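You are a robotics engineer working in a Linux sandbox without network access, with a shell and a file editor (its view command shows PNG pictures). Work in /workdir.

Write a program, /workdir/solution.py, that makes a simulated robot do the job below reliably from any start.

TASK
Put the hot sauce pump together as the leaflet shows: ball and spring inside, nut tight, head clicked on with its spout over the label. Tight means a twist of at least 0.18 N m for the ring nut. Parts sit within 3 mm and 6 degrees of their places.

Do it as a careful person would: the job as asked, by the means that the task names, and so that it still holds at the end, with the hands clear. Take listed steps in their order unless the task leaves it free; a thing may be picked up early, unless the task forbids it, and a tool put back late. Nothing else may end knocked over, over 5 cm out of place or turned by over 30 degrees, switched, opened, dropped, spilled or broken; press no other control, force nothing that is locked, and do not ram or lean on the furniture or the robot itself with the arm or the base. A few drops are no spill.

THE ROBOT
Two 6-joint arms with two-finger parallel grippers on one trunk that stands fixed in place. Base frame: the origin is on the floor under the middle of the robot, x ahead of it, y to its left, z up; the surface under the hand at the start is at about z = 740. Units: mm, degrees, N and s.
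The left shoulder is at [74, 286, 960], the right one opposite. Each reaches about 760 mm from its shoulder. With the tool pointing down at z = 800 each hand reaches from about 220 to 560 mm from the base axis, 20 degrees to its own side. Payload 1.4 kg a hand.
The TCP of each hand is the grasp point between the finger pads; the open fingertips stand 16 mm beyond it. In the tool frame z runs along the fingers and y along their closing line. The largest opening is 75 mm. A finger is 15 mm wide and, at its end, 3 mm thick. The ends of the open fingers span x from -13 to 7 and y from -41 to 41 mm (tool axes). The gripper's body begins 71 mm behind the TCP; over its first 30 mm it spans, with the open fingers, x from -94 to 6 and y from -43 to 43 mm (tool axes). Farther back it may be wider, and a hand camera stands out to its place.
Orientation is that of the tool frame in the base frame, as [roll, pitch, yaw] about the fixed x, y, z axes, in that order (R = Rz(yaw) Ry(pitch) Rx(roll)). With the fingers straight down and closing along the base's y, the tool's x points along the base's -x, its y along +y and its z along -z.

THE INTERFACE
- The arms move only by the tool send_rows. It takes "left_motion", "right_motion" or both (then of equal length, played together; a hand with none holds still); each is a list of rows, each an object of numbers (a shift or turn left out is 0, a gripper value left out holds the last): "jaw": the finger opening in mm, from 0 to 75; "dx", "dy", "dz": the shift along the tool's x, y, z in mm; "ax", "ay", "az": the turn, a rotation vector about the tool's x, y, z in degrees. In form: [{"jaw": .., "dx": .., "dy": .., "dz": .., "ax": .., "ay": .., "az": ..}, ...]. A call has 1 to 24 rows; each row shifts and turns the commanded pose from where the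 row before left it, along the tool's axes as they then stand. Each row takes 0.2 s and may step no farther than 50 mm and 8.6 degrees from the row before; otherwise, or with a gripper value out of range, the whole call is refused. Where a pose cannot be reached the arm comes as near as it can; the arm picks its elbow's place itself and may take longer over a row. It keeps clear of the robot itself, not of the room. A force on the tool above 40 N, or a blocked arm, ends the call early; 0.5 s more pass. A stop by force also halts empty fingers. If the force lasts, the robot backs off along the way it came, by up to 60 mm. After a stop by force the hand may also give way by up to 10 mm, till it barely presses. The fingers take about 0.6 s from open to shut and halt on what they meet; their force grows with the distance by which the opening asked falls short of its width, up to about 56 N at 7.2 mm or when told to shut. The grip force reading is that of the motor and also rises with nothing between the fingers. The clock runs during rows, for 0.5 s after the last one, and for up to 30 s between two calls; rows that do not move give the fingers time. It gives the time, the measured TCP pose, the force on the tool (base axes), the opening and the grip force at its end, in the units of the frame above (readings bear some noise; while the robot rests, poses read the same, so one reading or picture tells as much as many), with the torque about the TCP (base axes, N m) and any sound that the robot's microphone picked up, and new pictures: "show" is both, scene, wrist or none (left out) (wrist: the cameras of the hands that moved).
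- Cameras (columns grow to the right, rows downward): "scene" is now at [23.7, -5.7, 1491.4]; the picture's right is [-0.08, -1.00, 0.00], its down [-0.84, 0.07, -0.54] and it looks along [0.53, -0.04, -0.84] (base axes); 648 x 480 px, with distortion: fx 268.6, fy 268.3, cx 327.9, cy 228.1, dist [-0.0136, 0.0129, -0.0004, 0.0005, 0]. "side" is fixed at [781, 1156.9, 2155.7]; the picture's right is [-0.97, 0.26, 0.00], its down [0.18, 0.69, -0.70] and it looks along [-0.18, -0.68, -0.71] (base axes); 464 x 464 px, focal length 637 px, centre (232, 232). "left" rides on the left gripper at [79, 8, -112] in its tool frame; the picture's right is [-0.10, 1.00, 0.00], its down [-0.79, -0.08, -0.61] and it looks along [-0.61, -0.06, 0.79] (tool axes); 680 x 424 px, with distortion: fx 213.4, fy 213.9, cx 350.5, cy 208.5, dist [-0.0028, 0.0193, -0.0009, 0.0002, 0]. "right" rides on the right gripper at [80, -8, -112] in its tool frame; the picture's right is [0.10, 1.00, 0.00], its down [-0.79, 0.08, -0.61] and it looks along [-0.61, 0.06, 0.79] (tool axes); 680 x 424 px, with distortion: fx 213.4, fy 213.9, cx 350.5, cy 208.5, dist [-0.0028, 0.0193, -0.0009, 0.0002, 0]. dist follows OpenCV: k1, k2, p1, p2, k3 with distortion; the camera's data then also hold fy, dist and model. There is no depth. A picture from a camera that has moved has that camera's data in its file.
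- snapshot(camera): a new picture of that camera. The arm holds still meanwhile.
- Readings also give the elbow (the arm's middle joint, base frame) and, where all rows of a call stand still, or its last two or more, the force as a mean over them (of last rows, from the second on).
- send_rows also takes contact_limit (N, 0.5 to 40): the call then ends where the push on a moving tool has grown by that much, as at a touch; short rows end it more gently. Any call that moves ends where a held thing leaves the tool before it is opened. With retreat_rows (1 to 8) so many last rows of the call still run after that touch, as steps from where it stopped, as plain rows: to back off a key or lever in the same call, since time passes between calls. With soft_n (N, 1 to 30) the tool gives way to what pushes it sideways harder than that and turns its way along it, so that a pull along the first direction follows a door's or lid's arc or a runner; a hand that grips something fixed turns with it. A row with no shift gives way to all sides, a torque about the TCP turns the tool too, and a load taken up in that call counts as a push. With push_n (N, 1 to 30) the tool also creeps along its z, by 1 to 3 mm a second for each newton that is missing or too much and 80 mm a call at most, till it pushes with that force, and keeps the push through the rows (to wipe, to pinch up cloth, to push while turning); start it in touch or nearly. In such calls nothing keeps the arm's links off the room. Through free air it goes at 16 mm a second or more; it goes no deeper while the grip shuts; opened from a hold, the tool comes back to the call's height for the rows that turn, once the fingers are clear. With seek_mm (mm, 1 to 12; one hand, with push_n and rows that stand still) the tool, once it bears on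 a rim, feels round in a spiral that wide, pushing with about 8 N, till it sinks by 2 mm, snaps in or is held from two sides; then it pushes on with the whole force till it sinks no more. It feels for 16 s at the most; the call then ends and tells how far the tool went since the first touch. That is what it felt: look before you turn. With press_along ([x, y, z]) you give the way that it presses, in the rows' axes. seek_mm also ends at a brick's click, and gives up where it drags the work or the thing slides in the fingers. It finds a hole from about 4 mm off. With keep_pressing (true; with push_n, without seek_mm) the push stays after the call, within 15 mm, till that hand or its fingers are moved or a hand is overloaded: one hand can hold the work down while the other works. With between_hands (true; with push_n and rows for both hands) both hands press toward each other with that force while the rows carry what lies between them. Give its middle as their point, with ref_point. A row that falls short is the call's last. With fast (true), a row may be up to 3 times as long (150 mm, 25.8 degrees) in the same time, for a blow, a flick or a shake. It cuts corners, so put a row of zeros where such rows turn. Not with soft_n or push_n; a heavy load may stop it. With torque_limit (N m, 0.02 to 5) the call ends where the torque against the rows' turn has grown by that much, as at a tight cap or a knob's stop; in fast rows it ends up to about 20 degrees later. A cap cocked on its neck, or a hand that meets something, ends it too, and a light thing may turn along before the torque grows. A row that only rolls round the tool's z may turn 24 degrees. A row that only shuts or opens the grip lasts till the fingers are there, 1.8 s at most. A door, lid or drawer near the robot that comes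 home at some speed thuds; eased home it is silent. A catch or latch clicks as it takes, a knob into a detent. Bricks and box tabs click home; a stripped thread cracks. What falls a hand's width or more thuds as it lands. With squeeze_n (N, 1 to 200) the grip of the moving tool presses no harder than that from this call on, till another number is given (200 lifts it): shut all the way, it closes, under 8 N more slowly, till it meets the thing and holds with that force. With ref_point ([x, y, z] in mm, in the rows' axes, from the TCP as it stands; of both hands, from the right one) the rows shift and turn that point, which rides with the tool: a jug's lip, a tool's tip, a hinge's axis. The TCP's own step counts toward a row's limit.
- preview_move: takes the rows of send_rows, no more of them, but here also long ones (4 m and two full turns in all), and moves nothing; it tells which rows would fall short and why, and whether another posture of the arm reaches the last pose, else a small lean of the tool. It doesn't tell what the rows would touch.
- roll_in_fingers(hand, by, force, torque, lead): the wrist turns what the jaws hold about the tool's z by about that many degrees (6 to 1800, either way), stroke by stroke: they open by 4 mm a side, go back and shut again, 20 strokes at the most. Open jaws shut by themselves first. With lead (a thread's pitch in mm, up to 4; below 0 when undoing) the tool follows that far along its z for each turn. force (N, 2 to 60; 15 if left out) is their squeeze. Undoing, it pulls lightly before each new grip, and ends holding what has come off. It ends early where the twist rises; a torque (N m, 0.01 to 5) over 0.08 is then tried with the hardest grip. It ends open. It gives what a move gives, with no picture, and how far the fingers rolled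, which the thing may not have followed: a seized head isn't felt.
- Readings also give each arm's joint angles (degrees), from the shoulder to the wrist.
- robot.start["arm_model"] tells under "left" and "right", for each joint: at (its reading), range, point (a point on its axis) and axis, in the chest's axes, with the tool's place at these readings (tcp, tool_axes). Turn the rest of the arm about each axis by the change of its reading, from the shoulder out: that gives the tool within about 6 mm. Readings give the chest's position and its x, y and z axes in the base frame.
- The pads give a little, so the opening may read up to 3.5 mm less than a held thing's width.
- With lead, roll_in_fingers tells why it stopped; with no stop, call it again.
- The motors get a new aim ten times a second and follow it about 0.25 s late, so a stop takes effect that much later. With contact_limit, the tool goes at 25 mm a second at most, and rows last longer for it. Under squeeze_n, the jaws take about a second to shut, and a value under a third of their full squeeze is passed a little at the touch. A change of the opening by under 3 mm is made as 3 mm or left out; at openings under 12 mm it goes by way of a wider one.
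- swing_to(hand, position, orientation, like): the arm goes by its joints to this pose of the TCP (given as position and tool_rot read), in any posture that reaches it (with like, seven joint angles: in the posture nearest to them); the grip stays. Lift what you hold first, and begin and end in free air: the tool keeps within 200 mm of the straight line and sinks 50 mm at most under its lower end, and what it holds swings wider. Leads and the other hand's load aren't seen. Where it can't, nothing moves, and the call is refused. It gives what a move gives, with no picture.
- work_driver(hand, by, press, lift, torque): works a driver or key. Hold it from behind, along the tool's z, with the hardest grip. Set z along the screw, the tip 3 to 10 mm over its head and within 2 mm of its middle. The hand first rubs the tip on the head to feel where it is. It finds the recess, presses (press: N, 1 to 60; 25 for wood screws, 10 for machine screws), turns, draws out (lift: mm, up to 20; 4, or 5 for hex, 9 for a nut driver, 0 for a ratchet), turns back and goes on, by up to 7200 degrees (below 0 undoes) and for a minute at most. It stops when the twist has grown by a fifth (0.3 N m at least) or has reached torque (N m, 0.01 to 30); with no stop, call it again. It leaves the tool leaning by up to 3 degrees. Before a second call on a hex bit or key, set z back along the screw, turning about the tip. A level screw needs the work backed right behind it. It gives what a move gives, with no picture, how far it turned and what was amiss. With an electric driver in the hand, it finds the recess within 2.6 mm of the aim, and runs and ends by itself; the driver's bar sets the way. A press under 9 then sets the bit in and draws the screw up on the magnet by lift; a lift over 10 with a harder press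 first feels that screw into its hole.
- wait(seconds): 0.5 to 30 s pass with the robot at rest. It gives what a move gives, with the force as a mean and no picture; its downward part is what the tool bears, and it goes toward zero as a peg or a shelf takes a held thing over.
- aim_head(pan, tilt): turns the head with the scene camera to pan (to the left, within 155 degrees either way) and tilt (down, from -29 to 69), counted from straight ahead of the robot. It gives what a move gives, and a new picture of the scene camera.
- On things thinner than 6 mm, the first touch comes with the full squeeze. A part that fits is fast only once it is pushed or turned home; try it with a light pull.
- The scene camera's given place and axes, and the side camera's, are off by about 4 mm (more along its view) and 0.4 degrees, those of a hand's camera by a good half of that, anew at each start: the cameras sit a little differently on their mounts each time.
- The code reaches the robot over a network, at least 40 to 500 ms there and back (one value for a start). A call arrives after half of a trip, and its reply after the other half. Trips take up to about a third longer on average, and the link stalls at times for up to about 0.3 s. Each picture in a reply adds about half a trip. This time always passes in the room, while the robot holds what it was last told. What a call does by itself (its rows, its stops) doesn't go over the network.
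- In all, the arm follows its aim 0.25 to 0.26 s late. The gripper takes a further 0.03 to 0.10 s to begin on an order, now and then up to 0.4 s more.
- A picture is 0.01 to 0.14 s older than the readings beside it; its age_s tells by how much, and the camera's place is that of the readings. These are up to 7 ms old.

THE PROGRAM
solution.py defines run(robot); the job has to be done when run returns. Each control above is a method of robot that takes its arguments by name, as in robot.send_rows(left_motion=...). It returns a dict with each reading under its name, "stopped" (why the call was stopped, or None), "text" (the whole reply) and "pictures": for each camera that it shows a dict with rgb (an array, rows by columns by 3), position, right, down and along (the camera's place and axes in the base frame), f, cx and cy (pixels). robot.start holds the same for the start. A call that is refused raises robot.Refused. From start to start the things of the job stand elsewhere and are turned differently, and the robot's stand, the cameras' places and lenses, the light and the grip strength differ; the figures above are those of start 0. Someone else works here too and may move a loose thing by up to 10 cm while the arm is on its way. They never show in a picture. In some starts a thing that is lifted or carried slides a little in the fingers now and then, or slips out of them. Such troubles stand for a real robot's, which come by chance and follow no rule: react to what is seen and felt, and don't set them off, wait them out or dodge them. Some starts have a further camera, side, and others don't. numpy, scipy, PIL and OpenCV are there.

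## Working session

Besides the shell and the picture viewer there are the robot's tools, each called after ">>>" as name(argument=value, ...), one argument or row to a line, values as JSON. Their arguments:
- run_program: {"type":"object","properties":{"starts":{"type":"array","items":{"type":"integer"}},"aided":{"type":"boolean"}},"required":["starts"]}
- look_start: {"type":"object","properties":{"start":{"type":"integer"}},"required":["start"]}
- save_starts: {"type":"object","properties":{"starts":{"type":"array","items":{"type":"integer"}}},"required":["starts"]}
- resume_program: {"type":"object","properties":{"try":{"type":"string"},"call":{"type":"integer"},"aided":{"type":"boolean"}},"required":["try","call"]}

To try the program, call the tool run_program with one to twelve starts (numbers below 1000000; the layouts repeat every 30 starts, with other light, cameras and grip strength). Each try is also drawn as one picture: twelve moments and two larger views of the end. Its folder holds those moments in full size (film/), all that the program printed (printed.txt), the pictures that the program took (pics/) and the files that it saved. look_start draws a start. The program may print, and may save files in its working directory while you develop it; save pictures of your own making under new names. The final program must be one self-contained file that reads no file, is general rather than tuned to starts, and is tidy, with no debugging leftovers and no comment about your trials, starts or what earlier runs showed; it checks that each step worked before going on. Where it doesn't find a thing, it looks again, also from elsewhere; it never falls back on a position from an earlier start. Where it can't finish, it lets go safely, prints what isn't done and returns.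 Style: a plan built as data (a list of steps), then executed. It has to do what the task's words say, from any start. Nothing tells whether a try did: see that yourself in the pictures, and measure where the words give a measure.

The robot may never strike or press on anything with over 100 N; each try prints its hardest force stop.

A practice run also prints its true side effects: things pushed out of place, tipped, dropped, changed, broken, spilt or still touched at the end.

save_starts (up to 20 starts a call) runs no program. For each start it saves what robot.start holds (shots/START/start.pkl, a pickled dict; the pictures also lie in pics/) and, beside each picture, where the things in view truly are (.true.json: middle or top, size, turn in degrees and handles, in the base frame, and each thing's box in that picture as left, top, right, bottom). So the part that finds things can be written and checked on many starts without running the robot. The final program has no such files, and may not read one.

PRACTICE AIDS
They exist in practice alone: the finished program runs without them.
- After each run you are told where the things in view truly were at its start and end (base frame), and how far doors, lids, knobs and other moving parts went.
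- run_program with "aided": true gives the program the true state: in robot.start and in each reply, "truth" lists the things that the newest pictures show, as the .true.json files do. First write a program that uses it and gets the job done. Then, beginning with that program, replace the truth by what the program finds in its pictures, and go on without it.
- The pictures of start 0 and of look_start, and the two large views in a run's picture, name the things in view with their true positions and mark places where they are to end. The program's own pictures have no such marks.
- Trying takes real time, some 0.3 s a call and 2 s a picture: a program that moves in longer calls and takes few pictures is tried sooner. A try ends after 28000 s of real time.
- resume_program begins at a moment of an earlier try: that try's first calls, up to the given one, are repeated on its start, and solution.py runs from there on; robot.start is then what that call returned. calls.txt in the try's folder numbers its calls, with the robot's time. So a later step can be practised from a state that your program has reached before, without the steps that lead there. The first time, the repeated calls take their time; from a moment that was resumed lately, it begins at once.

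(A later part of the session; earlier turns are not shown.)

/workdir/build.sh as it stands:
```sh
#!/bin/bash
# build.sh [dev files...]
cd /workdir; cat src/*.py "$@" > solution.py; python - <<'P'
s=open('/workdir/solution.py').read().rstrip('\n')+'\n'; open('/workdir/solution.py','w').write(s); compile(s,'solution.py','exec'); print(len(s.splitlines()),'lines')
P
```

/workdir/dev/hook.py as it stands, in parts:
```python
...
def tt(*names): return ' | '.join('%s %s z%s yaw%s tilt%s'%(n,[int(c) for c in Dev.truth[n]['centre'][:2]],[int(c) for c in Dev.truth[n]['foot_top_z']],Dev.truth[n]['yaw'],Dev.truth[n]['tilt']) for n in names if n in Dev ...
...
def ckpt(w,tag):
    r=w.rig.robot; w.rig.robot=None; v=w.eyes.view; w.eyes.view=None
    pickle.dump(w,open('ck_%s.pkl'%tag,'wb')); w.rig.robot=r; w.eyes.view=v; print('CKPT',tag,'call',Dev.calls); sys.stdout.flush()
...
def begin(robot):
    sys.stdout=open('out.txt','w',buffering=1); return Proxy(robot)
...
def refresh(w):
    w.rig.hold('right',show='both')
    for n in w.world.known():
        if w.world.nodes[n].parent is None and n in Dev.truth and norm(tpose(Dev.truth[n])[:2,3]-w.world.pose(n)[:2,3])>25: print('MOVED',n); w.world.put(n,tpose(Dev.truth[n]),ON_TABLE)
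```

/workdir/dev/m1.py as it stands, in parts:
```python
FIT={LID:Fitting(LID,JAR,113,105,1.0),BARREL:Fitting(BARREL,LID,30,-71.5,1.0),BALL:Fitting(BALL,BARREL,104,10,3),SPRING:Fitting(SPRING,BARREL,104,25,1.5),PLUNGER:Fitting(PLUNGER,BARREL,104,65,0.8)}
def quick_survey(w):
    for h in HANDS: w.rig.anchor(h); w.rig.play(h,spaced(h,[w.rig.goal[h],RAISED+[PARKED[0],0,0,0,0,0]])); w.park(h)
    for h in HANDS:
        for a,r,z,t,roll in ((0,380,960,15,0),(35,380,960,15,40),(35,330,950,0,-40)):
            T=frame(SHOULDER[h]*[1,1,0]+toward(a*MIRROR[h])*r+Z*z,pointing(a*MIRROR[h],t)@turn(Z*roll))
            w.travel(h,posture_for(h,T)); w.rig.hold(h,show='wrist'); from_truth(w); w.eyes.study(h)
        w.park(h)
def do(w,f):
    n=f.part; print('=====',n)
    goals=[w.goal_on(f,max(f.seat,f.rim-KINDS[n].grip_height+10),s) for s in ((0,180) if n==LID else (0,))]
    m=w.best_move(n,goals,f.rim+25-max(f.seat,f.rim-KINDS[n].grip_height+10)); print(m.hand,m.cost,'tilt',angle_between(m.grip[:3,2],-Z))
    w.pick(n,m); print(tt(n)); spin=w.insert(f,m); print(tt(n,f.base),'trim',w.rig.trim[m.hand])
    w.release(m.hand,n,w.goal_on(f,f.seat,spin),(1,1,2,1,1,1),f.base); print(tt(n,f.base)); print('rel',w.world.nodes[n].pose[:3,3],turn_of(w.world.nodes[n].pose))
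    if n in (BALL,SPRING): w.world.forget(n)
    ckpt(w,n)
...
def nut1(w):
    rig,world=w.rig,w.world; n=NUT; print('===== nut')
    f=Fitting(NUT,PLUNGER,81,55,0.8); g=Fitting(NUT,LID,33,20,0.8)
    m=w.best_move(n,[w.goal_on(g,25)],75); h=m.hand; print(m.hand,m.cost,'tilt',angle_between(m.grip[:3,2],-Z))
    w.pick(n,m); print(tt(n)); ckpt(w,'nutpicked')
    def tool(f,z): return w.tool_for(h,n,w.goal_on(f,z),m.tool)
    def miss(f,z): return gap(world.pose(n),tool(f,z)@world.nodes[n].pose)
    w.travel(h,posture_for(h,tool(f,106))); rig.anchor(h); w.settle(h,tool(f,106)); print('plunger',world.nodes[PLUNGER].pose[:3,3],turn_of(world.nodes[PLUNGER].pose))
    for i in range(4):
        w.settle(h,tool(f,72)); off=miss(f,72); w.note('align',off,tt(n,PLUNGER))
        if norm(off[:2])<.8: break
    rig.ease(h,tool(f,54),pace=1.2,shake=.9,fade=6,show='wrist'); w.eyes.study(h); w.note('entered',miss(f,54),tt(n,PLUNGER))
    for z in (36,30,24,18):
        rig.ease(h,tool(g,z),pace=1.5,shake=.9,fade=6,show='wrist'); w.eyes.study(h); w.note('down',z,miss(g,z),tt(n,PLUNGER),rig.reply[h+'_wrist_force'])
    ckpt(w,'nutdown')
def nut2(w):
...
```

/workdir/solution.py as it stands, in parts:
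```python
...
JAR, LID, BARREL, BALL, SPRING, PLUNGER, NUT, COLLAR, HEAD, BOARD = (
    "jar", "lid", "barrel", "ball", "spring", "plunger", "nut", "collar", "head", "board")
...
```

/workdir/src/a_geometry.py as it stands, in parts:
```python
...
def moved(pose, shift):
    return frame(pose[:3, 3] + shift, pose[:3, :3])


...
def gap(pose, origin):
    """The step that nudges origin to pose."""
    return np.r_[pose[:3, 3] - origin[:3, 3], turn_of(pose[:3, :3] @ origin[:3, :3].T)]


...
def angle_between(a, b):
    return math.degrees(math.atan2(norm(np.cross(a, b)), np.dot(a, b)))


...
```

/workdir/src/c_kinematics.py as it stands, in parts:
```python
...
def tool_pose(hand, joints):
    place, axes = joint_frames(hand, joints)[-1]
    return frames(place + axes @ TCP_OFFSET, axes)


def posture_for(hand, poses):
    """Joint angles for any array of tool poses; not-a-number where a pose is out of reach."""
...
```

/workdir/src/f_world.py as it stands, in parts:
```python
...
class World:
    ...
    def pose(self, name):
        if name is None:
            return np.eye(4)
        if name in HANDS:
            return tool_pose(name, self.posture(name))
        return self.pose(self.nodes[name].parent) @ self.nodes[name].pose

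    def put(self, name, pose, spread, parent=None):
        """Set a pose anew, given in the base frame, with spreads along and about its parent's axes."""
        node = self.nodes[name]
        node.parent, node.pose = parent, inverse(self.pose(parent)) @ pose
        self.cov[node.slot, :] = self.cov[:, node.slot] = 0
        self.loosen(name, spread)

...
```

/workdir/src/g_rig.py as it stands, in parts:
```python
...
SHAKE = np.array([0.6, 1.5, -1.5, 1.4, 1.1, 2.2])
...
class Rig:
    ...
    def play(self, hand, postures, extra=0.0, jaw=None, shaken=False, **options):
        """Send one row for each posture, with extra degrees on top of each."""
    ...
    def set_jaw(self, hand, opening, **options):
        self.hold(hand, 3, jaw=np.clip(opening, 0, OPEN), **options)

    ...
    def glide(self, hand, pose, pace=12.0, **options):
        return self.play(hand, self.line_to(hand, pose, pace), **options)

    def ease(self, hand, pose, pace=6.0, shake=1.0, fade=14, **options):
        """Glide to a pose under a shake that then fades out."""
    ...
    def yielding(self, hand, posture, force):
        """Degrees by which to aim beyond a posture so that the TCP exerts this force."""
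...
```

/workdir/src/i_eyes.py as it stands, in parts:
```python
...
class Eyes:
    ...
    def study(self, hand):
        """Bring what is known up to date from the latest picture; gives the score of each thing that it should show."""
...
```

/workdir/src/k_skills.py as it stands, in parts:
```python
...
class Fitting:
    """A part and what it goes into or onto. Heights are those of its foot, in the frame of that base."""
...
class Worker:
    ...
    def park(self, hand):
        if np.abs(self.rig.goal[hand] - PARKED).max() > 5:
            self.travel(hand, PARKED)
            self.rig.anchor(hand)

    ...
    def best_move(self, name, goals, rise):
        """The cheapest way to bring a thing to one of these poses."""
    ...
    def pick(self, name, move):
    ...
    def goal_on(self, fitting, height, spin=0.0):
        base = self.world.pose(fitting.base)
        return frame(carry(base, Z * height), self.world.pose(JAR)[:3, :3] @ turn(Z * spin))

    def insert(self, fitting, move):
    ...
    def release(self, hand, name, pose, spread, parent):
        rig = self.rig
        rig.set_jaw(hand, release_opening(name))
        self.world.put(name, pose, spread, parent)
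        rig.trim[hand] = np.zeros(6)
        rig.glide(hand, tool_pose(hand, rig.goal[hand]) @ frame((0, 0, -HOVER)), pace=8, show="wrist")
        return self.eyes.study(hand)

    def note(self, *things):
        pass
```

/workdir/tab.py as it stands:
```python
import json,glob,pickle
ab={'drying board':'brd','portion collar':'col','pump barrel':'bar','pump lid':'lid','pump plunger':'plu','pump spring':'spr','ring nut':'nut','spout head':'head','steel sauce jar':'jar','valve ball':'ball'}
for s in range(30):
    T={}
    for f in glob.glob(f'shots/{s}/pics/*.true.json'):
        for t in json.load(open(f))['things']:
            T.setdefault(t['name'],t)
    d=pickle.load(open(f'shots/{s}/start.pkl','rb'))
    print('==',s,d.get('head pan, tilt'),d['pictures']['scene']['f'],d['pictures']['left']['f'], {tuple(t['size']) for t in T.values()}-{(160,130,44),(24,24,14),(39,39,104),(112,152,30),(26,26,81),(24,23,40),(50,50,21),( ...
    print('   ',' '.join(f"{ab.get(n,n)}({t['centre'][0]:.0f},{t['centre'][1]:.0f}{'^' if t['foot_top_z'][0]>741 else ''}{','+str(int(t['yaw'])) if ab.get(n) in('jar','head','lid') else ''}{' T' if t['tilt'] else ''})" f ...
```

```bash
cd /workdir && git add -A src dev/*.py dev/*.sh build.sh 2>&1 | tail -1; git -c user.name=a -c user.email=a@b commit -qm "core + finder" 2>&1 | tail -1; ls v runs; cat dev/r.py dev/ov.py; python tab.py | head -70; cat shots/0/pics/*scene*.true.json | head -c 3000
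```

```text
bash: line 93: git: command not found
bash: line 93: git: command not found
runs:
002_start1
004_start1
005_start1
006_start1
007_start2
007_start4
008_start4
009_start2
010_start4
011_start4
012_start4
013_start4
014_start4
015_start0
015_start1
015_start2
015_start3
016_start15
017_start10
017_start11
017_start12
017_start13
017_start14
017_start15
017_start4
017_start5
017_start6
017_start7
017_start8
017_start9

v:
a.png
b.png
f.txt
f1.txt
f2.txt
g0.png
g1.png
leaf.png
def run(robot):
    robot=begin(robot)
    try:
        w=restore(robot,'../013_start4/ck_nutdown.pkl'); nut2(w)
    except Exception: traceback.print_exc(file=sys.stdout)
import sys,cv2,numpy as np,glob
# ov.py run cols scale crop n...
run=glob.glob('/workdir/runs/%s*'%sys.argv[1])[0]; cols=int(sys.argv[2]); sc=float(sys.argv[3]); crop=sys.argv[4]; ims=[]
crop={'-':'0,0,1360,848','c':'330,230,1030,800','z':'480,300,880,700'}.get(crop,crop); x0,y0,x1,y1=map(int,crop.split(','))
for n in sys.argv[5:]:
    i=cv2.resize(cv2.imread('%s/o%03d.jpg'%(run,int(n)))[y0:y1,x0:x1],None,fx=sc,fy=sc,interpolation=cv2.INTER_AREA); cv2.putText(i,n,(3,16),0,.6,(0,255,255),2); ims.append(i)
while len(ims)%cols: ims.append(np.zeros_like(ims[0]))
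cv2.imwrite('/workdir/v/a.png',np.vstack([np.hstack(ims[i:i+cols]) for i in range(0,len(ims),cols)]))
== 0 [-4.7, 57.6] 268.6 213.4 set() 740.0
    brd(536,-291) col(360,44) bar(659,-187) lid(542,109,-93) plu(664,-69) spr(558,-310^) nut(320,-330) head(432,227,-85) jar(456,-98,-112)
== 1 [7.5, 60.5] 338.5 213.4 set() 740.0
    brd(470,-180) col(446,368) bar(550,-292) lid(330,175,68) plu(435,-34) spr(341,-180) nut(336,7) head(575,380,-68) jar(563,145,80) ball(554,13)
== 2 [-4.3, 59.4] 339.8 213.4 set() 740.0
    brd(345,-229) col(386,54) bar(259,-193) lid(374,-48,-86) plu(353,-395) spr(416,-194^) nut(533,-423) head(556,259,-15) jar(568,6,32) ball(349,-268^)
== 3 [-8.1, 56.4] 256.9 213.4 set() 740.0
    brd(535,-305) col(396,183) bar(578,-446) lid(500,93,85) plu(574,-293^) spr(657,-277) nut(366,-368) head(542,258,-180) jar(403,-108,-74) ball(405,-226)
== 4 [-5.4, 55.9] 288.4 213.4 set() 740.0
    brd(470,-280) col(506,-52) bar(603,16) lid(429,75,-80) plu(399,-29) spr(592,-144) nut(423,-511) head(583,296,8) jar(346,-123,90) ball(354,-239)
== 5 [-3.7, 58.1] 269.8 213.4 set() 740.0
    brd(480,-280) col(523,303) bar(480,-322^) lid(628,-61,172) plu(626,-217) spr(400,-416) nut(484,-471) head(540,152,-35) jar(409,-84,-115) ball(560,-410)
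== 6 [8.2, 52.8] 306.9 213.4 set() 740.0
    brd(520,-180) col(573,351) bar(429,-224) lid(581,166,-156) plu(405,-86) spr(511,-274) nut(637,-176) head(498,352,173) jar(538,-7,-92) ball(553,-314)
== 7 [-3.1, 51.7] 298.7 213.4 set() 740.0
    brd(488,-212) col(453,198) bar(406,-117) lid(704,198,98) plu(448,-349) spr(520,-505) nut(652,-505) head(544,154,17) jar(633,-53,-175) ball(433,-51)
== 8 [-12.1, 60.7] 310.5 213.4 set() 740.0
    brd(536,-402) col(665,-15) bar(527,-306) lid(337,84,-110) plu(588,-277) spr(410,-469) nut(448,-231) head(633,103,-66) jar(437,-117,-90) ball(558,-584)
== 9 None 663.0 213.4 {(420.0, 193.0, 265.0)} 740.0
    brd(470,-330) col(386,-103) bar(360,-136) pump leaflet(719,-160) lid(411,2,-81) plu(566,-375) spr(337,-259) nut(469,-484) head(614,141,77) jar(505,-163,-100) ball(436,-538)
== 10 [-13.0, 59.5] 336.9 213.4 set() 733.0
    brd(467,-291) col(416,-28) bar(406,-483) lid(431,203,-14) plu(399,-147 T) spr(339,-31) nut(246,-229) head(604,109,70) jar(554,-85,-168) ball(568,-345)
== 11 [-21.2, 58.9] 325.3 213.4 set() 740.0
    brd(576,-344) col(348,-167) bar(362,-37) lid(500,65,-112) plu(606,-146) spr(629,-304^) nut(396,-519) head(443,233,76) jar(489,-141,17) ball(392,-359)
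== 12 [-0.4, 60.2] 296.0 213.4 set() 740.0
    brd(378,-246) col(566,185) bar(409,-346) lid(448,127,85) plu(598,-43) spr(292,-155 T) nut(632,-127) head(518,294,-167) jar(470,-50,-98) ball(545,-386)
== 13 [-10.4, 59.9] 274.9 213.4 set() 740.0
    brd(539,-333) col(309,55) bar(471,-561) lid(496,37,-76) plu(352,-451) spr(392,-484) nut(311,-227) head(579,241,-87) jar(477,-133,101) ball(539,-297^)
== 14 [-5.7, 61.3] 306.2 213.4 set() 736.0
    brd(473,-239) col(386,307) bar(555,-391) lid(345,133,-38) plu(380,-180) spr(452,-353 T) nut(610,-35) head(558,275,8) jar(472,-49,-92) ball(390,-399)
== 15 [9.4, 48.7] 311.8 213.4 set() 740.0
    brd(493,-163) col(475,383) bar(433,-79) lid(498,282,-91) plu(364,-93) spr(451,-181^) nut(399,-319) head(330,198,-4) jar(554,117,-124)
== 16 [-12.3, 63.0] 323.6 213.4 set() 740.0
    brd(395,-268) col(378,-101) bar(387,-275^) lid(251,128,-169) plu(474,-411) spr(361,-153 T) nut(601,-218) head(498,198,86) jar(545,-61,-127) ball(533,-462)
== 17 [-11.1, 60.1] 282.2 213.4 set() 740.0
    brd(610,-217) col(445,161) bar(483,-387) lid(594,153,-101) plu(394,-113) spr(596,-224^) nut(388,-199) head(313,-13,-29) jar(511,-22,-3) ball(533,-375)
== 18 None 663.0 213.4 set() 740.0
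    brd(470,-330) col(489,151) bar(611,-76) lid(621,99,163) plu(358,-403) spr(354,-67) nut(266,-358) head(439,244,96) jar(471,-140,-89) ball(552,-395)
== 19 [-9.9, 62.1] 259.6 213.4 set() 740.0
    brd(470,-280) col(343,32) bar(346,-160) lid(571,221,179) plu(392,-438) spr(465,-419) nut(218,-191) head(598,-40,8) jar(462,-58,-95) ball(439,-467)
== 20 [5.5, 55.3] 352.7 213.4 set() 736.0
    col(435,102) bar(417,-25) lid(478,280,-78) plu(629,-195) spr(423,-268) nut(580,-340) head(695,237,15) jar(584,60,46) ball(401,-105 T)
== 21 [-0.4, 58.0] 344.8 213.4 set() 740.0
    brd(470,-130) col(383,136) bar(562,-56) lid(553,256,-120) plu(376,-200) spr(471,-331) nut(288,-311) head(399,398,-85) jar(573,64,-10) ball(335,-67)
== 22 [-13.9, 55.6] 320.2 213.4 set() 740.0
    col(649,-97) bar(383,-117) lid(532,60,-73) plu(490,-525) spr(553,-316^) nut(537,-455) head(659,-251,-33) jar(513,-154,8) ball(440,-432)
== 23 [-9.2, 62.7] 299.6 213.4 set() 740.0
    brd(479,-189) col(377,-14) bar(331,-229) lid(263,218,-87) plu(474,-194^) spr(593,-168) nut(408,-408) head(485,220,173) jar(521,-1,-112) ball(429,-120^)
== 24 [-5.1, 56.2] 328.9 213.4 set() 731.0
    brd(392,-204) col(612,213) bar(347,-264^) lid(459,95,-85) plu(434,-356 T) spr(578,-347) nut(428,-421) head(465,237,140) jar(572,-94,-19) ball(337,-334)
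== 25 [-5.7, 51.6] 284.5 213.4 set() 740.0
    col(449,241) bar(539,-290) lid(682,163,-138) plu(542,-219) spr(698,22) nut(467,-97) head(656,382,132) jar(481,117,99) ball(507,-16)
== 26 [-8.4, 60.3] 339.8 213.4 set() 740.0
    brd(463,-261) col(319,-116) bar(480,-458) lid(317,107,-114) plu(432,-271^) spr(585,-257) nut(244,-314) head(449,302,36) jar(585,15,70)
== 27 [2.3, 61.6] 294.2 213.4 set() 740.0
    brd(469,-259) col(412,77) bar(331,-269) lid(265,-24,163) plu(428,-395) spr(507,-419) nut(613,-169) head(418,336,-148) jar(552,-27,48) ball(513,-320^)
== 28 [-15.0, 59.2] 335.0 213.4 set() 740.0
    brd(470,-318) col(522,168) bar(516,-541) lid(503,11,79) plu(550,-436) spr(454,-326^) nut(248,-265) head(398,194,87) jar(520,-145,-95) ball(337,-170)
== 29 [-4.1, 56.3] 343.0 213.4 set() 740.0
    brd(570,-130) col(507,229) bar(480,173) lid(617,185,2) plu(446,-226) spr(439,-138) nut(609,-277) head(371,199,-134) jar(719,-1,6) ball(713,108)
{"time_s": 0.0, "things": [{"name": "steel sauce jar", "centre": [456.0, -98.0, 796.0], "size": [110.0, 150.0, 113.0], "yaw": -112.0, "tilt": 0, "foot_top_z": [740.0, 853.0], "box": [319, 195, 369, 261]}, {"name": "pump lid", "centre": [542.0, 109.0, 755.0], "size": [112.0, 152.0, 30.0], "yaw": -93.0, "tilt": 0, "foot_top_z": [740.0, 770.0]}, {"name": "pump barrel", "centre": [659.0, -187.0, 792.0], "size": [39.0, 39.0, 104.0], "yaw": -21.0, "tilt": 0, "foot_top_z": [740.0, 844.0], "box": [357, 163, 370, 190]}, {"name": "pump spring", "centre": [558.0, -310.0, 774.0], "size": [24.0, 23.0, 40.0], "yaw": -128.0, "tilt": 0, "foot_top_z": [754.0, 794.0], "box": [398, 197, 407, 209]}, {"name": "pump plunger", "centre": [664.0, -69.0, 780.0], "size": [26.0, 26.0, 81.0], "yaw": -120.0, "tilt": 0, "foot_top_z": [740.0, 821.0], "box": [324, 173, 332, 192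]}, {"name": "portion collar", "centre": [360.0, 44.0, 747.0], "size": [24.0, 24.0, 14.0], "yaw": -41.0, "tilt": 0, "foot_top_z": [740.0, 754.0], "box": [295, 263, 303, 272]}, {"name": "ring nut", "centre": [320.0, -330.0, 750.0], "size": [50.0, 50.0, 21.0], "yaw": 137.0, "tilt": 0, "foot_top_z": [740.0, 761.0], "box": [416, 260, 435, 279]}, {"name": "spout head", "centre": [432.0, 227.0, 754.0], "size": [38.0, 123.0, 29.0], "yaw": -85.0, "tilt": 0, "foot_top_z": [740.0, 769.0], "box": [232, 231, 245, 270]}, {"name": "drying board", "centre": [536.0, -291.0, 762.0], "size": [160.0, 130.0, 44.0], "yaw": -99.0, "tilt": 0, "foot_top_z": [740.0, 784.0], "box": [372, 193, 422, 231]}]}
```

View /workdir/start0/pics/000_scene.png

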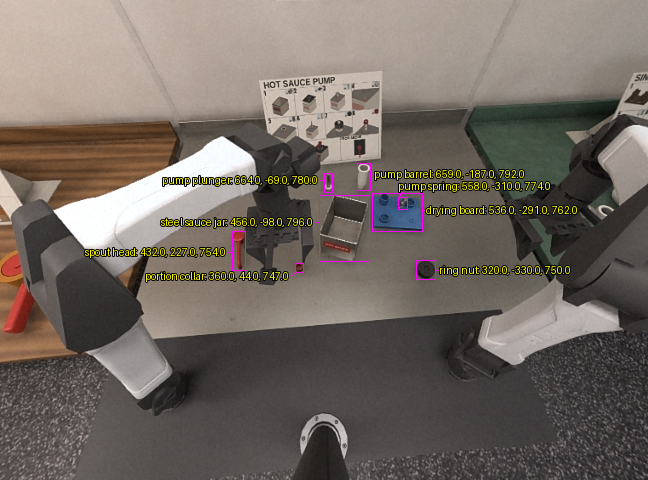

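View /workdir/v/leaf.png

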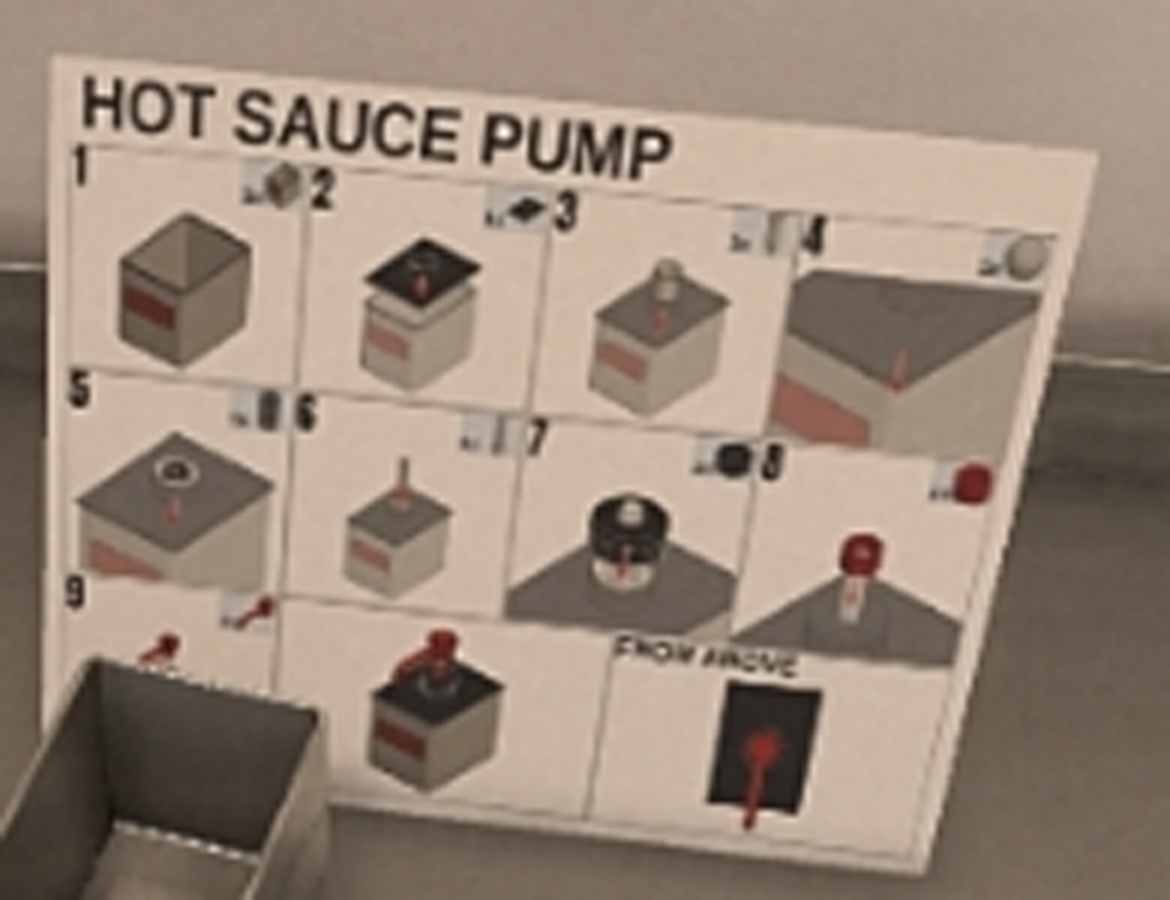

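```bash
cd /workdir && mkdir -p bak/01 && cp -r src dev/*.py bak/01/ && ls runs/014_start4 runs/013_start4 | head -80; cut -c1-400 runs/014_start4/out.txt | head -60; tail -30 runs/014_start4/printed.txt | cut -c1-600
```

```text
runs/013_start4:
calls.txt
ck_nutdown.pkl
ck_nutpicked.pkl
ck_plunger.pkl
ck_spring.pkl
film
film.png
o001.jpg
o002.jpg
o003.jpg
o004.jpg
o005.jpg
o006.jpg
o007.jpg
o008.jpg
o009.jpg
o010.jpg
o011.jpg
o012.jpg
o013.jpg
o014.jpg
o015.jpg
o016.jpg
o017.jpg
o018.jpg
o019.jpg
o020.jpg
o021.jpg
o022.jpg
o023.jpg
o024.jpg
o025.jpg
o026.jpg
o027.jpg
o028.jpg
o029.jpg
o030.jpg
o031.jpg
o032.jpg
o033.jpg
o034.jpg
o035.jpg
o036.jpg
o037.jpg
o038.jpg
o039.jpg
o040.jpg
o041.jpg
o042.jpg
o043.jpg
o044.jpg
out.txt
pics
printed.txt
solution.py
w001.pkl
w002.pkl
w003.pkl
w004.pkl
w005.pkl
w006.pkl
w007.pkl
w008.pkl
w009.pkl
w010.pkl
w011.pkl
w012.pkl
w013.pkl
w014.pkl
w015.pkl
w016.pkl
w017.pkl
w018.pkl
w019.pkl
w020.pkl
w021.pkl
w022.pkl
w023.pkl
w024.pkl
      sag goal [32. 27. 92. 62. 90. -0.] short [-0.12 -0.61  0.29 -0.01  0.05 -0.07] trim [-0. -0. -0.  0. -0. -0.]
    pic 1 r board 0.63 lid 0.92 nut 0.30 plunger 0.11
nut [347, -122] z[870, 891] yaw135.0 tilt0
      sag goal [32. 27. 92. 62. 90. -0.] short [-0.03  0.2  -0.28  0.03 -0.1  -0.14] trim [-0.05 -0.51  0.18 -0.    0.02 -0.02]
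    pic 2 r board 0.67 lid 0.92 nut 0.30 plunger 0.10
  [4 495s] miss [-1.18 -0.73 -0.17 -0.25 -0.05  0.1 ]
clock: 515.3
left_position: [295.6, 462.7, 1067.7]
left_tool_rot: [-179.9, 27.7, -147.8]
left_wrist_force: [-0.4, 0.1, 0.0]
left_mean force: [-0.09, 0.13, 0.27]
left_moment: [0.03, 0.01, 0.02]
left_width: 75.0
left_grip_force: 0.1
left_joint angles: [-35.1, -10.0, 0.0, 95.1, 67.2, 88.6, -2.5]
left_elbow: [39.1, 285.0, 1219.9]
right_position: [346.2, -122.6, 887.2]
right_tool_rot: [-179.4, -1.5, 153.9]
right_wrist_force: [1.4, 1.4, -0.5]
right_mean force: [1.41, 0.12, 0.13]
right_moment: [0.0, 0.02, 0.02]
right_width: 72.8
right_grip_force: 0.0
right_joint angles: [25.5, 23.9, 0.0, 97.1, 60.4, 89.2, 51.6]
right_elbow: [174.8, -245.0, 1200.9]
chest position: [0.1, -0.0, 960.1]
chest axes: [[1.0, 0.0, 0.0], [0.0, 1.0, 0.0], [0.0, 0.0, 1.0]]
head pan, tilt: [-5.4, 55.9]
fingers rolled: 240.0
strokes: 3
{'stopped': None, 'clock': 515.3, 'right_position': [346.2, -122.6, 887.2], 'right_tool_rot': [-179.4, -1.5, 153.9], 'right_wrist_force': [1.4, 1.4, -0.5], 'right_mean force': [1.41, 0.12, 0.13], 'right_moment': [0.0, 0.02, 0.02], 'right_width': 72.8, 'right_grip_force': 0.0, 'right_joint angles': [25.5, 23.9, 0.0, 97.1, 60.4, 89.2, 51.6], 'right_elbow': [174.8, -245.0, 1200.9], 'chest position': 
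nut [346, -123] z[868, 889] yaw-100.0 tilt0 | plunger [273, -162] z[841, 888] yaw101.0 tilt102 | lid [346, -123] z[845, 875] yaw-91.0 tilt0 | jar [346, -123] z[740, 853] yaw90.0 tilt0
  [5 515s] miss [  1.67   1.32  -3.8   -1.27   0.26 -57.47]
    pic 3 r board 0.69 lid 0.78 nut 0.37 plunger 0.05 collar 0.77

{'stopped': None, 'clock': 546.8, 'right_position': [345.0, -121.2, 884.9], 'right_tool_rot': [178.8, 0.0, -79.1], 'right_wrist_force': [-2.3, -2.3, -0.1], 'right_mean force': [-2.03, -1.77, -0.99], 'right_moment': [-0.04, -0.02, 0.03], 'right_width': 72.8, 'right_grip_force': 0.0, 'right_joint angles': [38.5, 22.2, 0.0, 99.8, 59.0, 89.4, -62.4], 'right_elbow': [153.9, -225.1, 1204.2], 'chest posi
nut [345, -122] z[866, 887] yaw26.0 tilt0 | plunger [266, -162] z[838, 888] yaw103.0 tilt105 | lid [345, -122] z[845, 875] yaw-90.0 tilt0 | jar [346, -123] z[740, 853] yaw90.0 tilt0
  [7 547s] miss [ 0.36  4.58 -4.32 -0.68  0.69 69.7 ]
    pic 4 r lid 0.77 nut 0.24 plunger 0.12 collar 0.91

{'stopped': None, 'clock': 568.7, 'right_position': [343.2, -123.5, 887.0], 'right_tool_rot': [179.7, -0.1, -135.8], 'right_wrist_force': [-2.3, -1.8, -0.1], 'right_mean force': [-2.62, -2.18, -0.96], 'right_moment': [-0.02, 0.0, 0.04], 'right_width': 71.9, 'right_grip_force': 0.0, 'right_joint angles': [33.2, 25.9, 0.0, 94.0, 60.2, 89.7, -10.9], 'right_elbow': [173.0, -225.9, 1196.8], 'chest posi
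nut [345, -122] z[864, 885] yaw149.0 tilt0 | plunger [252, -201] z[729, 772] yaw158.0 tilt95 | lid [345, -122] z[845, 875] yaw-90.0 tilt0 | jar [346, -123] z[740, 853] yaw90.0 tilt0
  [9 569s] miss [-1.55  1.05 -3.02 -0.76 -0.61 12.98]
    pic 5 r board 0.78 lid 0.72 nut 0.27 plunger 0.04

{'stopped': None, 'clock': 591.3, 'right_position': [346.3, -120.1, 884.6], 'right_tool_rot': [-179.6, -0.8, 167.7], 'right_wrist_force': [1.5, 0.9, 1.8], 'right_mean force': [2.07, 0.12, 0.6], 'right_moment': [-0.04, -0.01, 0.05], 'right_width': 72.8, 'right_grip_force': 0.0, 'right_joint angles': [27.3, 25.4, 0.0, 95.5, 60.0, 89.8, 39.6], 'right_elbow': [179.0, -238.9, 1197.9], 'chest position':
nut [346, -122] z[862, 883] yaw-87.0 tilt0 | plunger [252, -201] z[729, 772] yaw158.0 tilt95 | lid [346, -122] z[845, 875] yaw-90.0 tilt0 | jar [346, -123] z[740, 853] yaw90.0 tilt0
  [11 591s] miss [  1.05   3.86  -6.53  -1.22  -0.5  -43.37]
    pic 6 r board 0.85 lid 0.80 nut 0.25 plunger 0.02
   STOPPED roll_in_fingers the twist at the wrist rose to the torque asked for

{'stopped': 'the twist at the wrist rose to the torque asked for', 'clock': 627.6, 'right_position': [344.3, -127.1, 880.1], 'right_tool_rot': [179.5, -0.2, -107.4], 'right_wrist_force': [-0.2, 1.7, -0.3], 'right_mean force': [0.18, 0.27, -0.16], 'right_moment': [0.02, -0.01, -0.06], 'right_width': 75.0, 'right_grip_force': 0.1, 'right_joint angles': [35.7, 24.5, 0.0, 97.7, 58.2, 89.7, -36.9], 'ri
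nut [346, -124] z[861, 882] yaw124.0 tilt0 | plunger [252, -201] z[729, 772] yaw158.0 tilt95 | lid [346, -124] z[845, 875] yaw-91.0 tilt0 | jar [345, -124] z[740, 853] yaw88.0 tilt0
  [13 628s] miss [ 0.02 -2.46 -9.6  -0.94 -0.17 41.51]
    pic 7 r board 0.72 lid 0.79 nut 0.08 plunger 0.05 collar 0.71
   STOPPED roll_in_fingers the twist at the wrist rose to the torque asked for

{'stopped': 'the twist at the wrist rose to the torque asked for', 'clock': 643.2, 'right_position': [344.5, -126.3, 880.5], 'right_tool_rot': [179.4, 0.4, -111.2], 'right_wrist_force': [0.1, -1.0, 0.7], 'right_mean force': [0.15, 0.23, 0.15], 'right_moment': [0.01, -0.02, -0.02], 'right_width': 74.1, 'right_grip_force': 0.0, 'right_joint angles': [35.2, 24.5, 0.0, 97.5, 58.0, 89.3, -33.6], 'right
nut [346, -124] z[861, 882] yaw123.0 tilt0 | plunger [252, -201] z[729, 772] yaw158.0 tilt95 | lid [346, -124] z[845, 875] yaw-92.0 tilt0 | jar [345, -124] z[740, 853] yaw88.0 tilt0
  [15 643s] miss [-0.28 -1.62 -8.37 -0.5  -0.52 37.72]
```

```bash
cd /workdir && cat dev/jar1.py && cat > dev/m2.py <<'E'

def collar1(w):
    rig,world=w.rig,w.world; n=COLLAR; print('===== collar')
    world.put(NUT,w.goal_on(Fitting(NUT,LID,0,0,0),16),(.3,.3,1,.5,.5,1),LID)
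    h='right'; rig.set_jaw(h,70); rig.glide(h,moved(tool_pose(h,rig.goal[h]),70*Z),show='wrist'); w.eyes.study(h); refresh(w); print(tt(PLUNGER,NUT))
    f=Fitting(n,PLUNGER,81,40,0.9)
    m=w.best_move(n,[w.goal_on(f,40)],66); h=m.hand; print(m.hand,m.cost,'tilt',angle_between(m.grip[:3,2],-Z))
    w.pick(n,m); print(tt(n)); w.insert(f,m); print(tt(n,PLUNGER))
    w.release(h,n,w.goal_on(Fitting(NUT,LID,0,0,0),37),(1,1,2,1,1,1),LID); print(tt(n,PLUNGER,NUT)); ckpt(w,'collar')
def head1(w):
    rig,world=w.rig,w.world; n=HEAD; print('===== head'); refresh(w)
    f=Fitting(n,PLUNGER,81,70,0.9)
    m=w.best_move(n,[w.goal_on(f,45)],66); h=m.hand; print(m.hand,m.cost,'tilt',angle_between(m.grip[:3,2],-Z))
    w.pick(n,m); print(tt(n)); w.insert(f,m); print(tt(n,PLUNGER)); ckpt(w,'headon')
    T=tool_pose(h,rig.goal[h])
    for F in (3,6,10,14,18,22,26,30,34):
        q=posture_for(h,moved(T,Z*(world.pose(h)[2,3]-T[2,3])))
        ex=rig.yielding(h,q,-F*Z); beat=np.array([1,1,-1,-1]*3+[0,0])[:,None]*SHAKE*.7
        r=rig.play(h,[q]*14,ex+beat,show='wrist',shaken=True); w.eyes.study(h)
        w.note('F',F,r[h+'_wrist_force'],gap(world.pose(h),T),tt(n,PLUNGER))
        if 'click' in r['text']: break
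    ckpt(w,'pressed')
    rig.ease(h,T,show='wrist'); w.eyes.study(h); print(tt(n,PLUNGER))
    w.release(h,n,world.pose(n),(1,1,2,1,1,1),LID); print(tt(n,PLUNGER,NUT,COLLAR,JAR)); w.park(h)
def run(robot):
    robot=begin(robot)
    try:
        w=Worker(robot); quick_survey(w); print(w.world.error); ckpt(w,'survey')
        for n in FIT: refresh(w); do(w,FIT[n])
        refresh(w); nut1(w); nut2(w); collar1(w); head1(w)
    except Exception: traceback.print_exc(file=sys.stdout)
E
sed -i "s/        print(r\['text'\] if i==0.*print(tt(n,PLUNGER,LID,JAR));/        print(tt(n,PLUNGER,LID,JAR));/; s/    for z in (36,30,24,18):/    for z in (36,28,24):/" dev/m1.py && ./build.sh dev/hook.py dev/m1.py dev/m2.py
```

```text
from base import *
import x0
obs=[]
for n in (2,3,4,5,6,11):
    h,rep,w,v=shot('011',n); cam=camera_of(h)
    w2=shot('011',n+1)[2]; w2.joints=w.joints
    if n==11: w2=w
    obs.append((v,w2.seen_from(JAR,cam)[0],w2.blockers(cam,JAR)))
sp=np.diag(np.r_[3,3,3,1,1,1.]**2)
for s in range(30):
    d=pickle.load(open(f'../shots/{s}/start.pkl','rb')); import json
    for h in HANDS:
        t=[t for t in json.load(open(f'../shots/{s}/pics/000_{h}.true.json'))['things'] if t['name']=='steel sauce jar']
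        if not t: continue
        p=d['pictures'][h]; C=frame(p['position'],Rotation.from_matrix(np.c_[p['right'],p['down'],p['along']]).as_matrix()); v=View(p)
        v.cover([carry(inverse(C)@x0.read(d,h),x) for x in gripper_hulls(75)]); T=inverse(C)@tpose(t[0])
        if norm(T[:3,3])>420: continue
        A=np.block([[np.eye(3),np.radians(np.cross(np.eye(3),T[:3,3]+[0,0,100])).T],[np.zeros((3,3)),np.eye(3)]])
        f=fit_shape(v,KINDS[JAR].shape,T,A@np.diag(np.r_[6,6,6,2.5,2.5,2.5]**2)@A.T)
        if f.edges is not None and f.edges.share>.6 and f.score>.4: obs.append((v,f.pose,[]))
print(len(obs))
def shape(d): return Shape([Pot(d[0],d[1],0,d[2],wall=d[3],corner=d[4])],BRIGHT)
def sc(d): return np.mean([fit_from(v,shape(d),T,T,sp,b,[2,1.4,1,1]).score for v,T,b in obs])
obs=[(v,fit_shape(v,KINDS[JAR].shape,T,sp,b).pose,b) for v,T,b in obs]
d=np.array([55,75,113,3,6.]); print(sc(d))
for i,vals in ((3,(2,2.5,3,3.5,4)),(4,(2,4,6,8)),(2,(111,113,115))):
    print(i,[(x,round(sc(np.r_[d[:i],x,d[i+1:]]),3)) for x in vals])
ims=[];lab=[]
for v,T,b in obs:
    f=fit_from(v,shape(d),T,T,sp,b,[2,1.4,1,1]); ims.append(draw(v,f,400))
    if inverse(f.pose)[1,3]<-130:
        g=np.stack(np.meshgrid(np.arange(-60,60,.4),np.arange(120,-5,-.4)),-1); P=np.stack([g[...,0],-75+0*g[...,0],g[...,1]],-1)
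        lab.append(sampled(v.colour,v.pixels(carry(f.pose,P)))[...,::-1].astype(np.uint8))
grid(ims[:12],4,'../v/a.png'); grid(lab[:8],4,'../v/b.png')
1676 lines
```

>>> run_program(
  starts=[4],
  aided=true,
)

```text
start 4: the program ran to its end; ended at 652 s after 182 calls; force stops 0; side effects: none; picture: runs/018_start4/film.png
truly, at the start (base frame, mm): steel sauce jar middle [346.0, -123.0, 796.0], turned 90.0 degrees; pump lid middle [429.0, 75.0, 755.0], turned -80.0 degrees; pump barrel middle [603.0, 16.0, 792.0], turned 9.0 degrees; valve ball middle [354.0, -239.0, 747.0], turned 27.0 degrees; pump spring middle [592.0, -144.0, 760.0], turned 52.0 degrees; pump plunger middle [399.0, -29.0, 780.0], turned 169.0 degrees; portion collar middle [506.0, -52.0, 747.0], turned -179.0 degrees; ring nut middle [423.0, -511.0, 750.0], turned 74.0 degrees; spout head middle [583.0, 296.0, 754.0], turned 8.0 degrees; drying board middle [470.0, -280.0, 762.0], turned -90.0 degrees
truly, at the end (base frame, mm): steel sauce jar middle [346.0, -122.0, 796.0], turned 81.0 degrees; pump lid middle [346.0, -122.0, 860.0], turned -99.0 degrees; pump barrel middle [581.0, -71.0, 757.0], turned -41.0 degrees; pump spring middle [395.0, -113.0, 759.0], turned 104.0 degrees; pump plunger middle [319.0, -103.0, 759.0], turned 107.0 degrees; portion collar middle [344.0, -121.0, 889.0], turned -139.0 degrees; ring nut middle [346.0, -122.0, 871.0], turned 127.0 degrees; spout head middle [583.0, 296.0, 754.0], turned 8.0 degrees; drying board middle [470.0, -280.0, 762.0], turned -90.0 degrees
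```

```bash
cd /workdir && grep -v "sag goal" runs/018_start4/out.txt | cut -c1-220 | sed -n '/===== barrel/,/===== ball/p'; grep -v "sag goal" runs/018_start4/out.txt | cut -c1-220 | sed -n '/===== collar/,$p'
```

```text
===== barrel
right 21.230645327618262 tilt 50.0
    pic 18 r barrel 0.50
    pic 19 r barrel 0.58
    pic 20 r barrel 0.51
  [52 133s] pick miss [5.08 3.21 2.04]
    pic 21 r barrel 0.55
  [53 137s] pick miss [0.81 1.43 0.35]
  [55 142s] grip 37.5 27.7
    pic 22 r barrel 0.58
barrel [596, 12] z[743, 849] yaw9.0 tilt3
    pic 23 r lid 0.57 barrel 0.55
    pic 24 r lid 0.54 barrel 0.57
  [60 157s] align [-1.02  0.07 -0.84 -0.11  0.26  0.17]
    pic 25 r lid 0.56 barrel 0.57
  [61 161s] align [-0.64 -0.66 -1.16 -0.21  0.05  0.03]
    pic 26 r lid 0.54 barrel 0.58
  [62 166s] entered [ 1.59  1.03  6.74 -0.38  0.01  0.17]
    pic 27 r lid 0.18 barrel 0.12
  [64 176s] down [ 61.93  44.08  75.23   8.94 -13.39   0.67]
barrel [356, -115] z[859, 975] yaw11.0 tilt28 | lid [345, -124] z[845, 875] yaw-90.0 tilt0 trim [ 0.06 -0.32 -0.25 -0.23  0.01  0.07]
   SOUND ['heard: thud']
    pic 28 r lid 0.82 board 0.64 jar 0.31 barrel 0.43
barrel [581, -71] z[728, 786] yaw-41.0 tilt87 | lid [345, -124] z[845, 875] yaw-90.0 tilt0
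rel [ -0.84  -0.36 -72.53] [  -0.02    0.19 -179.89]
CKPT barrel call 66
===== ball
===== collar
    pic 78 r lid 0.83 board 0.69 jar 0.09 nut 0.35 collar 0.65 plunger 0.18
plunger [319, -103] z[738, 780] yaw107.0 tilt95 | nut [346, -122] z[861, 882] yaw127.0 tilt0
right 27.744252793652244 tilt 9.999999999999998
    pic 79 r board 0.62 collar 0.92
    pic 80 r collar 0.88
    pic 81 r board 0.61 collar 0.85
  [167 604s] pick miss [ 1.85 -2.53  1.95]
    pic 82 r collar 0.85
  [168 608s] pick miss [-0.91 -0.12  1.87]
    pic 83 r board 0.63 collar 0.85
  [169 612s] pick miss [ 0.47  0.74 -0.96]
  [171 616s] grip 22.6 27.2
    pic 84 r collar 0.80
collar [498, -52] z[751, 767] yaw-179.0 tilt2
    pic 85 r lid 0.89 board 0.68 jar 0.07 nut 0.40 collar 0.63 plunger 0.22
    pic 86 r lid 0.89 board 0.67 nut 0.38 collar 0.62 plunger 0.32
  [176 632s] align [ 0.77  0.64  0.17  0.1  -0.15  0.04]
    pic 87 r lid 0.90 board 0.67 nut 0.39 collar 0.63 plunger 0.32
  [177 636s] align [-0.39 -0.32 -1.75 -0.24  0.41 -0.01]
    pic 88 r lid 0.88 board 0.66 nut 0.42 collar 0.64
  [178 641s] entered [-0.44 -0.36 -0.46 -0.17  0.27  0.12]
    pic 89 r lid 0.88 board 0.64 nut 0.37 collar 0.72
  [179 646s] down [-0.88 -0.28  5.86  0.28 -0.18  0.08]
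collar [344, -121] z[882, 896] yaw-138.0 tilt0 | plunger [319, -103] z[738, 780] yaw107.0 tilt95
    pic 90 r lid 0.90 board 0.67 jar 0.07 nut 0.42 collar 0.93 plunger 0.18
collar [344, -121] z[882, 896] yaw-139.0 tilt0 | plunger [319, -103] z[738, 780] yaw107.0 tilt95 | nut [346, -122] z[861, 882] yaw127.0 tilt0
CKPT collar call 181
===== head
Traceback (most recent call last):
  File "solution.py", line 1675, in run
    refresh(w); nut1(w); nut2(w); collar1(w); head1(w)
                                              ~~~~~^^^
  File "solution.py", line 1658, in head1
    m=w.best_move(n,[w.goal_on(f,45)],66); h=m.hand; print(m.hand,m.cost,'tilt',angle_between(m.grip[:3,2],-Z))
                                                                                              ~~~~~~^^^^^^
TypeError: 'NoneType' object is not subscriptable
```

```bash
cd /workdir && python dev/ov.py 018 3 0.75 c 21 22 24 25 26 27; grep  -B3 -A6 "pic 26 " runs/018_start4/out.txt | cut -c1-200
```

```text
      sag goal [ 33. -22. 133.  18.  91.   1.] short [-0.04 -0.06 -0.13 -0.02 -0.17  0.09] trim [ 0.07 -0.3  -0.19 -0.23  0.09  0.03]
    pic 25 r lid 0.56 barrel 0.57
  [61 161s] align [-0.64 -0.66 -1.16 -0.21  0.05  0.03]
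    pic 26 r lid 0.54 barrel 0.58
  [62 166s] entered [ 1.59  1.03  6.74 -0.38  0.01  0.17]
    pic 27 r lid 0.18 barrel 0.12
  [64 176s] down [ 61.93  44.08  75.23   8.94 -13.39   0.67]
barrel [356, -115] z[859, 975] yaw11.0 tilt28 | lid [345, -124] z[845, 875] yaw-90.0 tilt0 trim [ 0.06 -0.32 -0.25 -0.23  0.01  0.07]
   SOUND ['heard: thud']
    pic 28 r lid 0.82 board 0.64 jar 0.31 barrel 0.43
```

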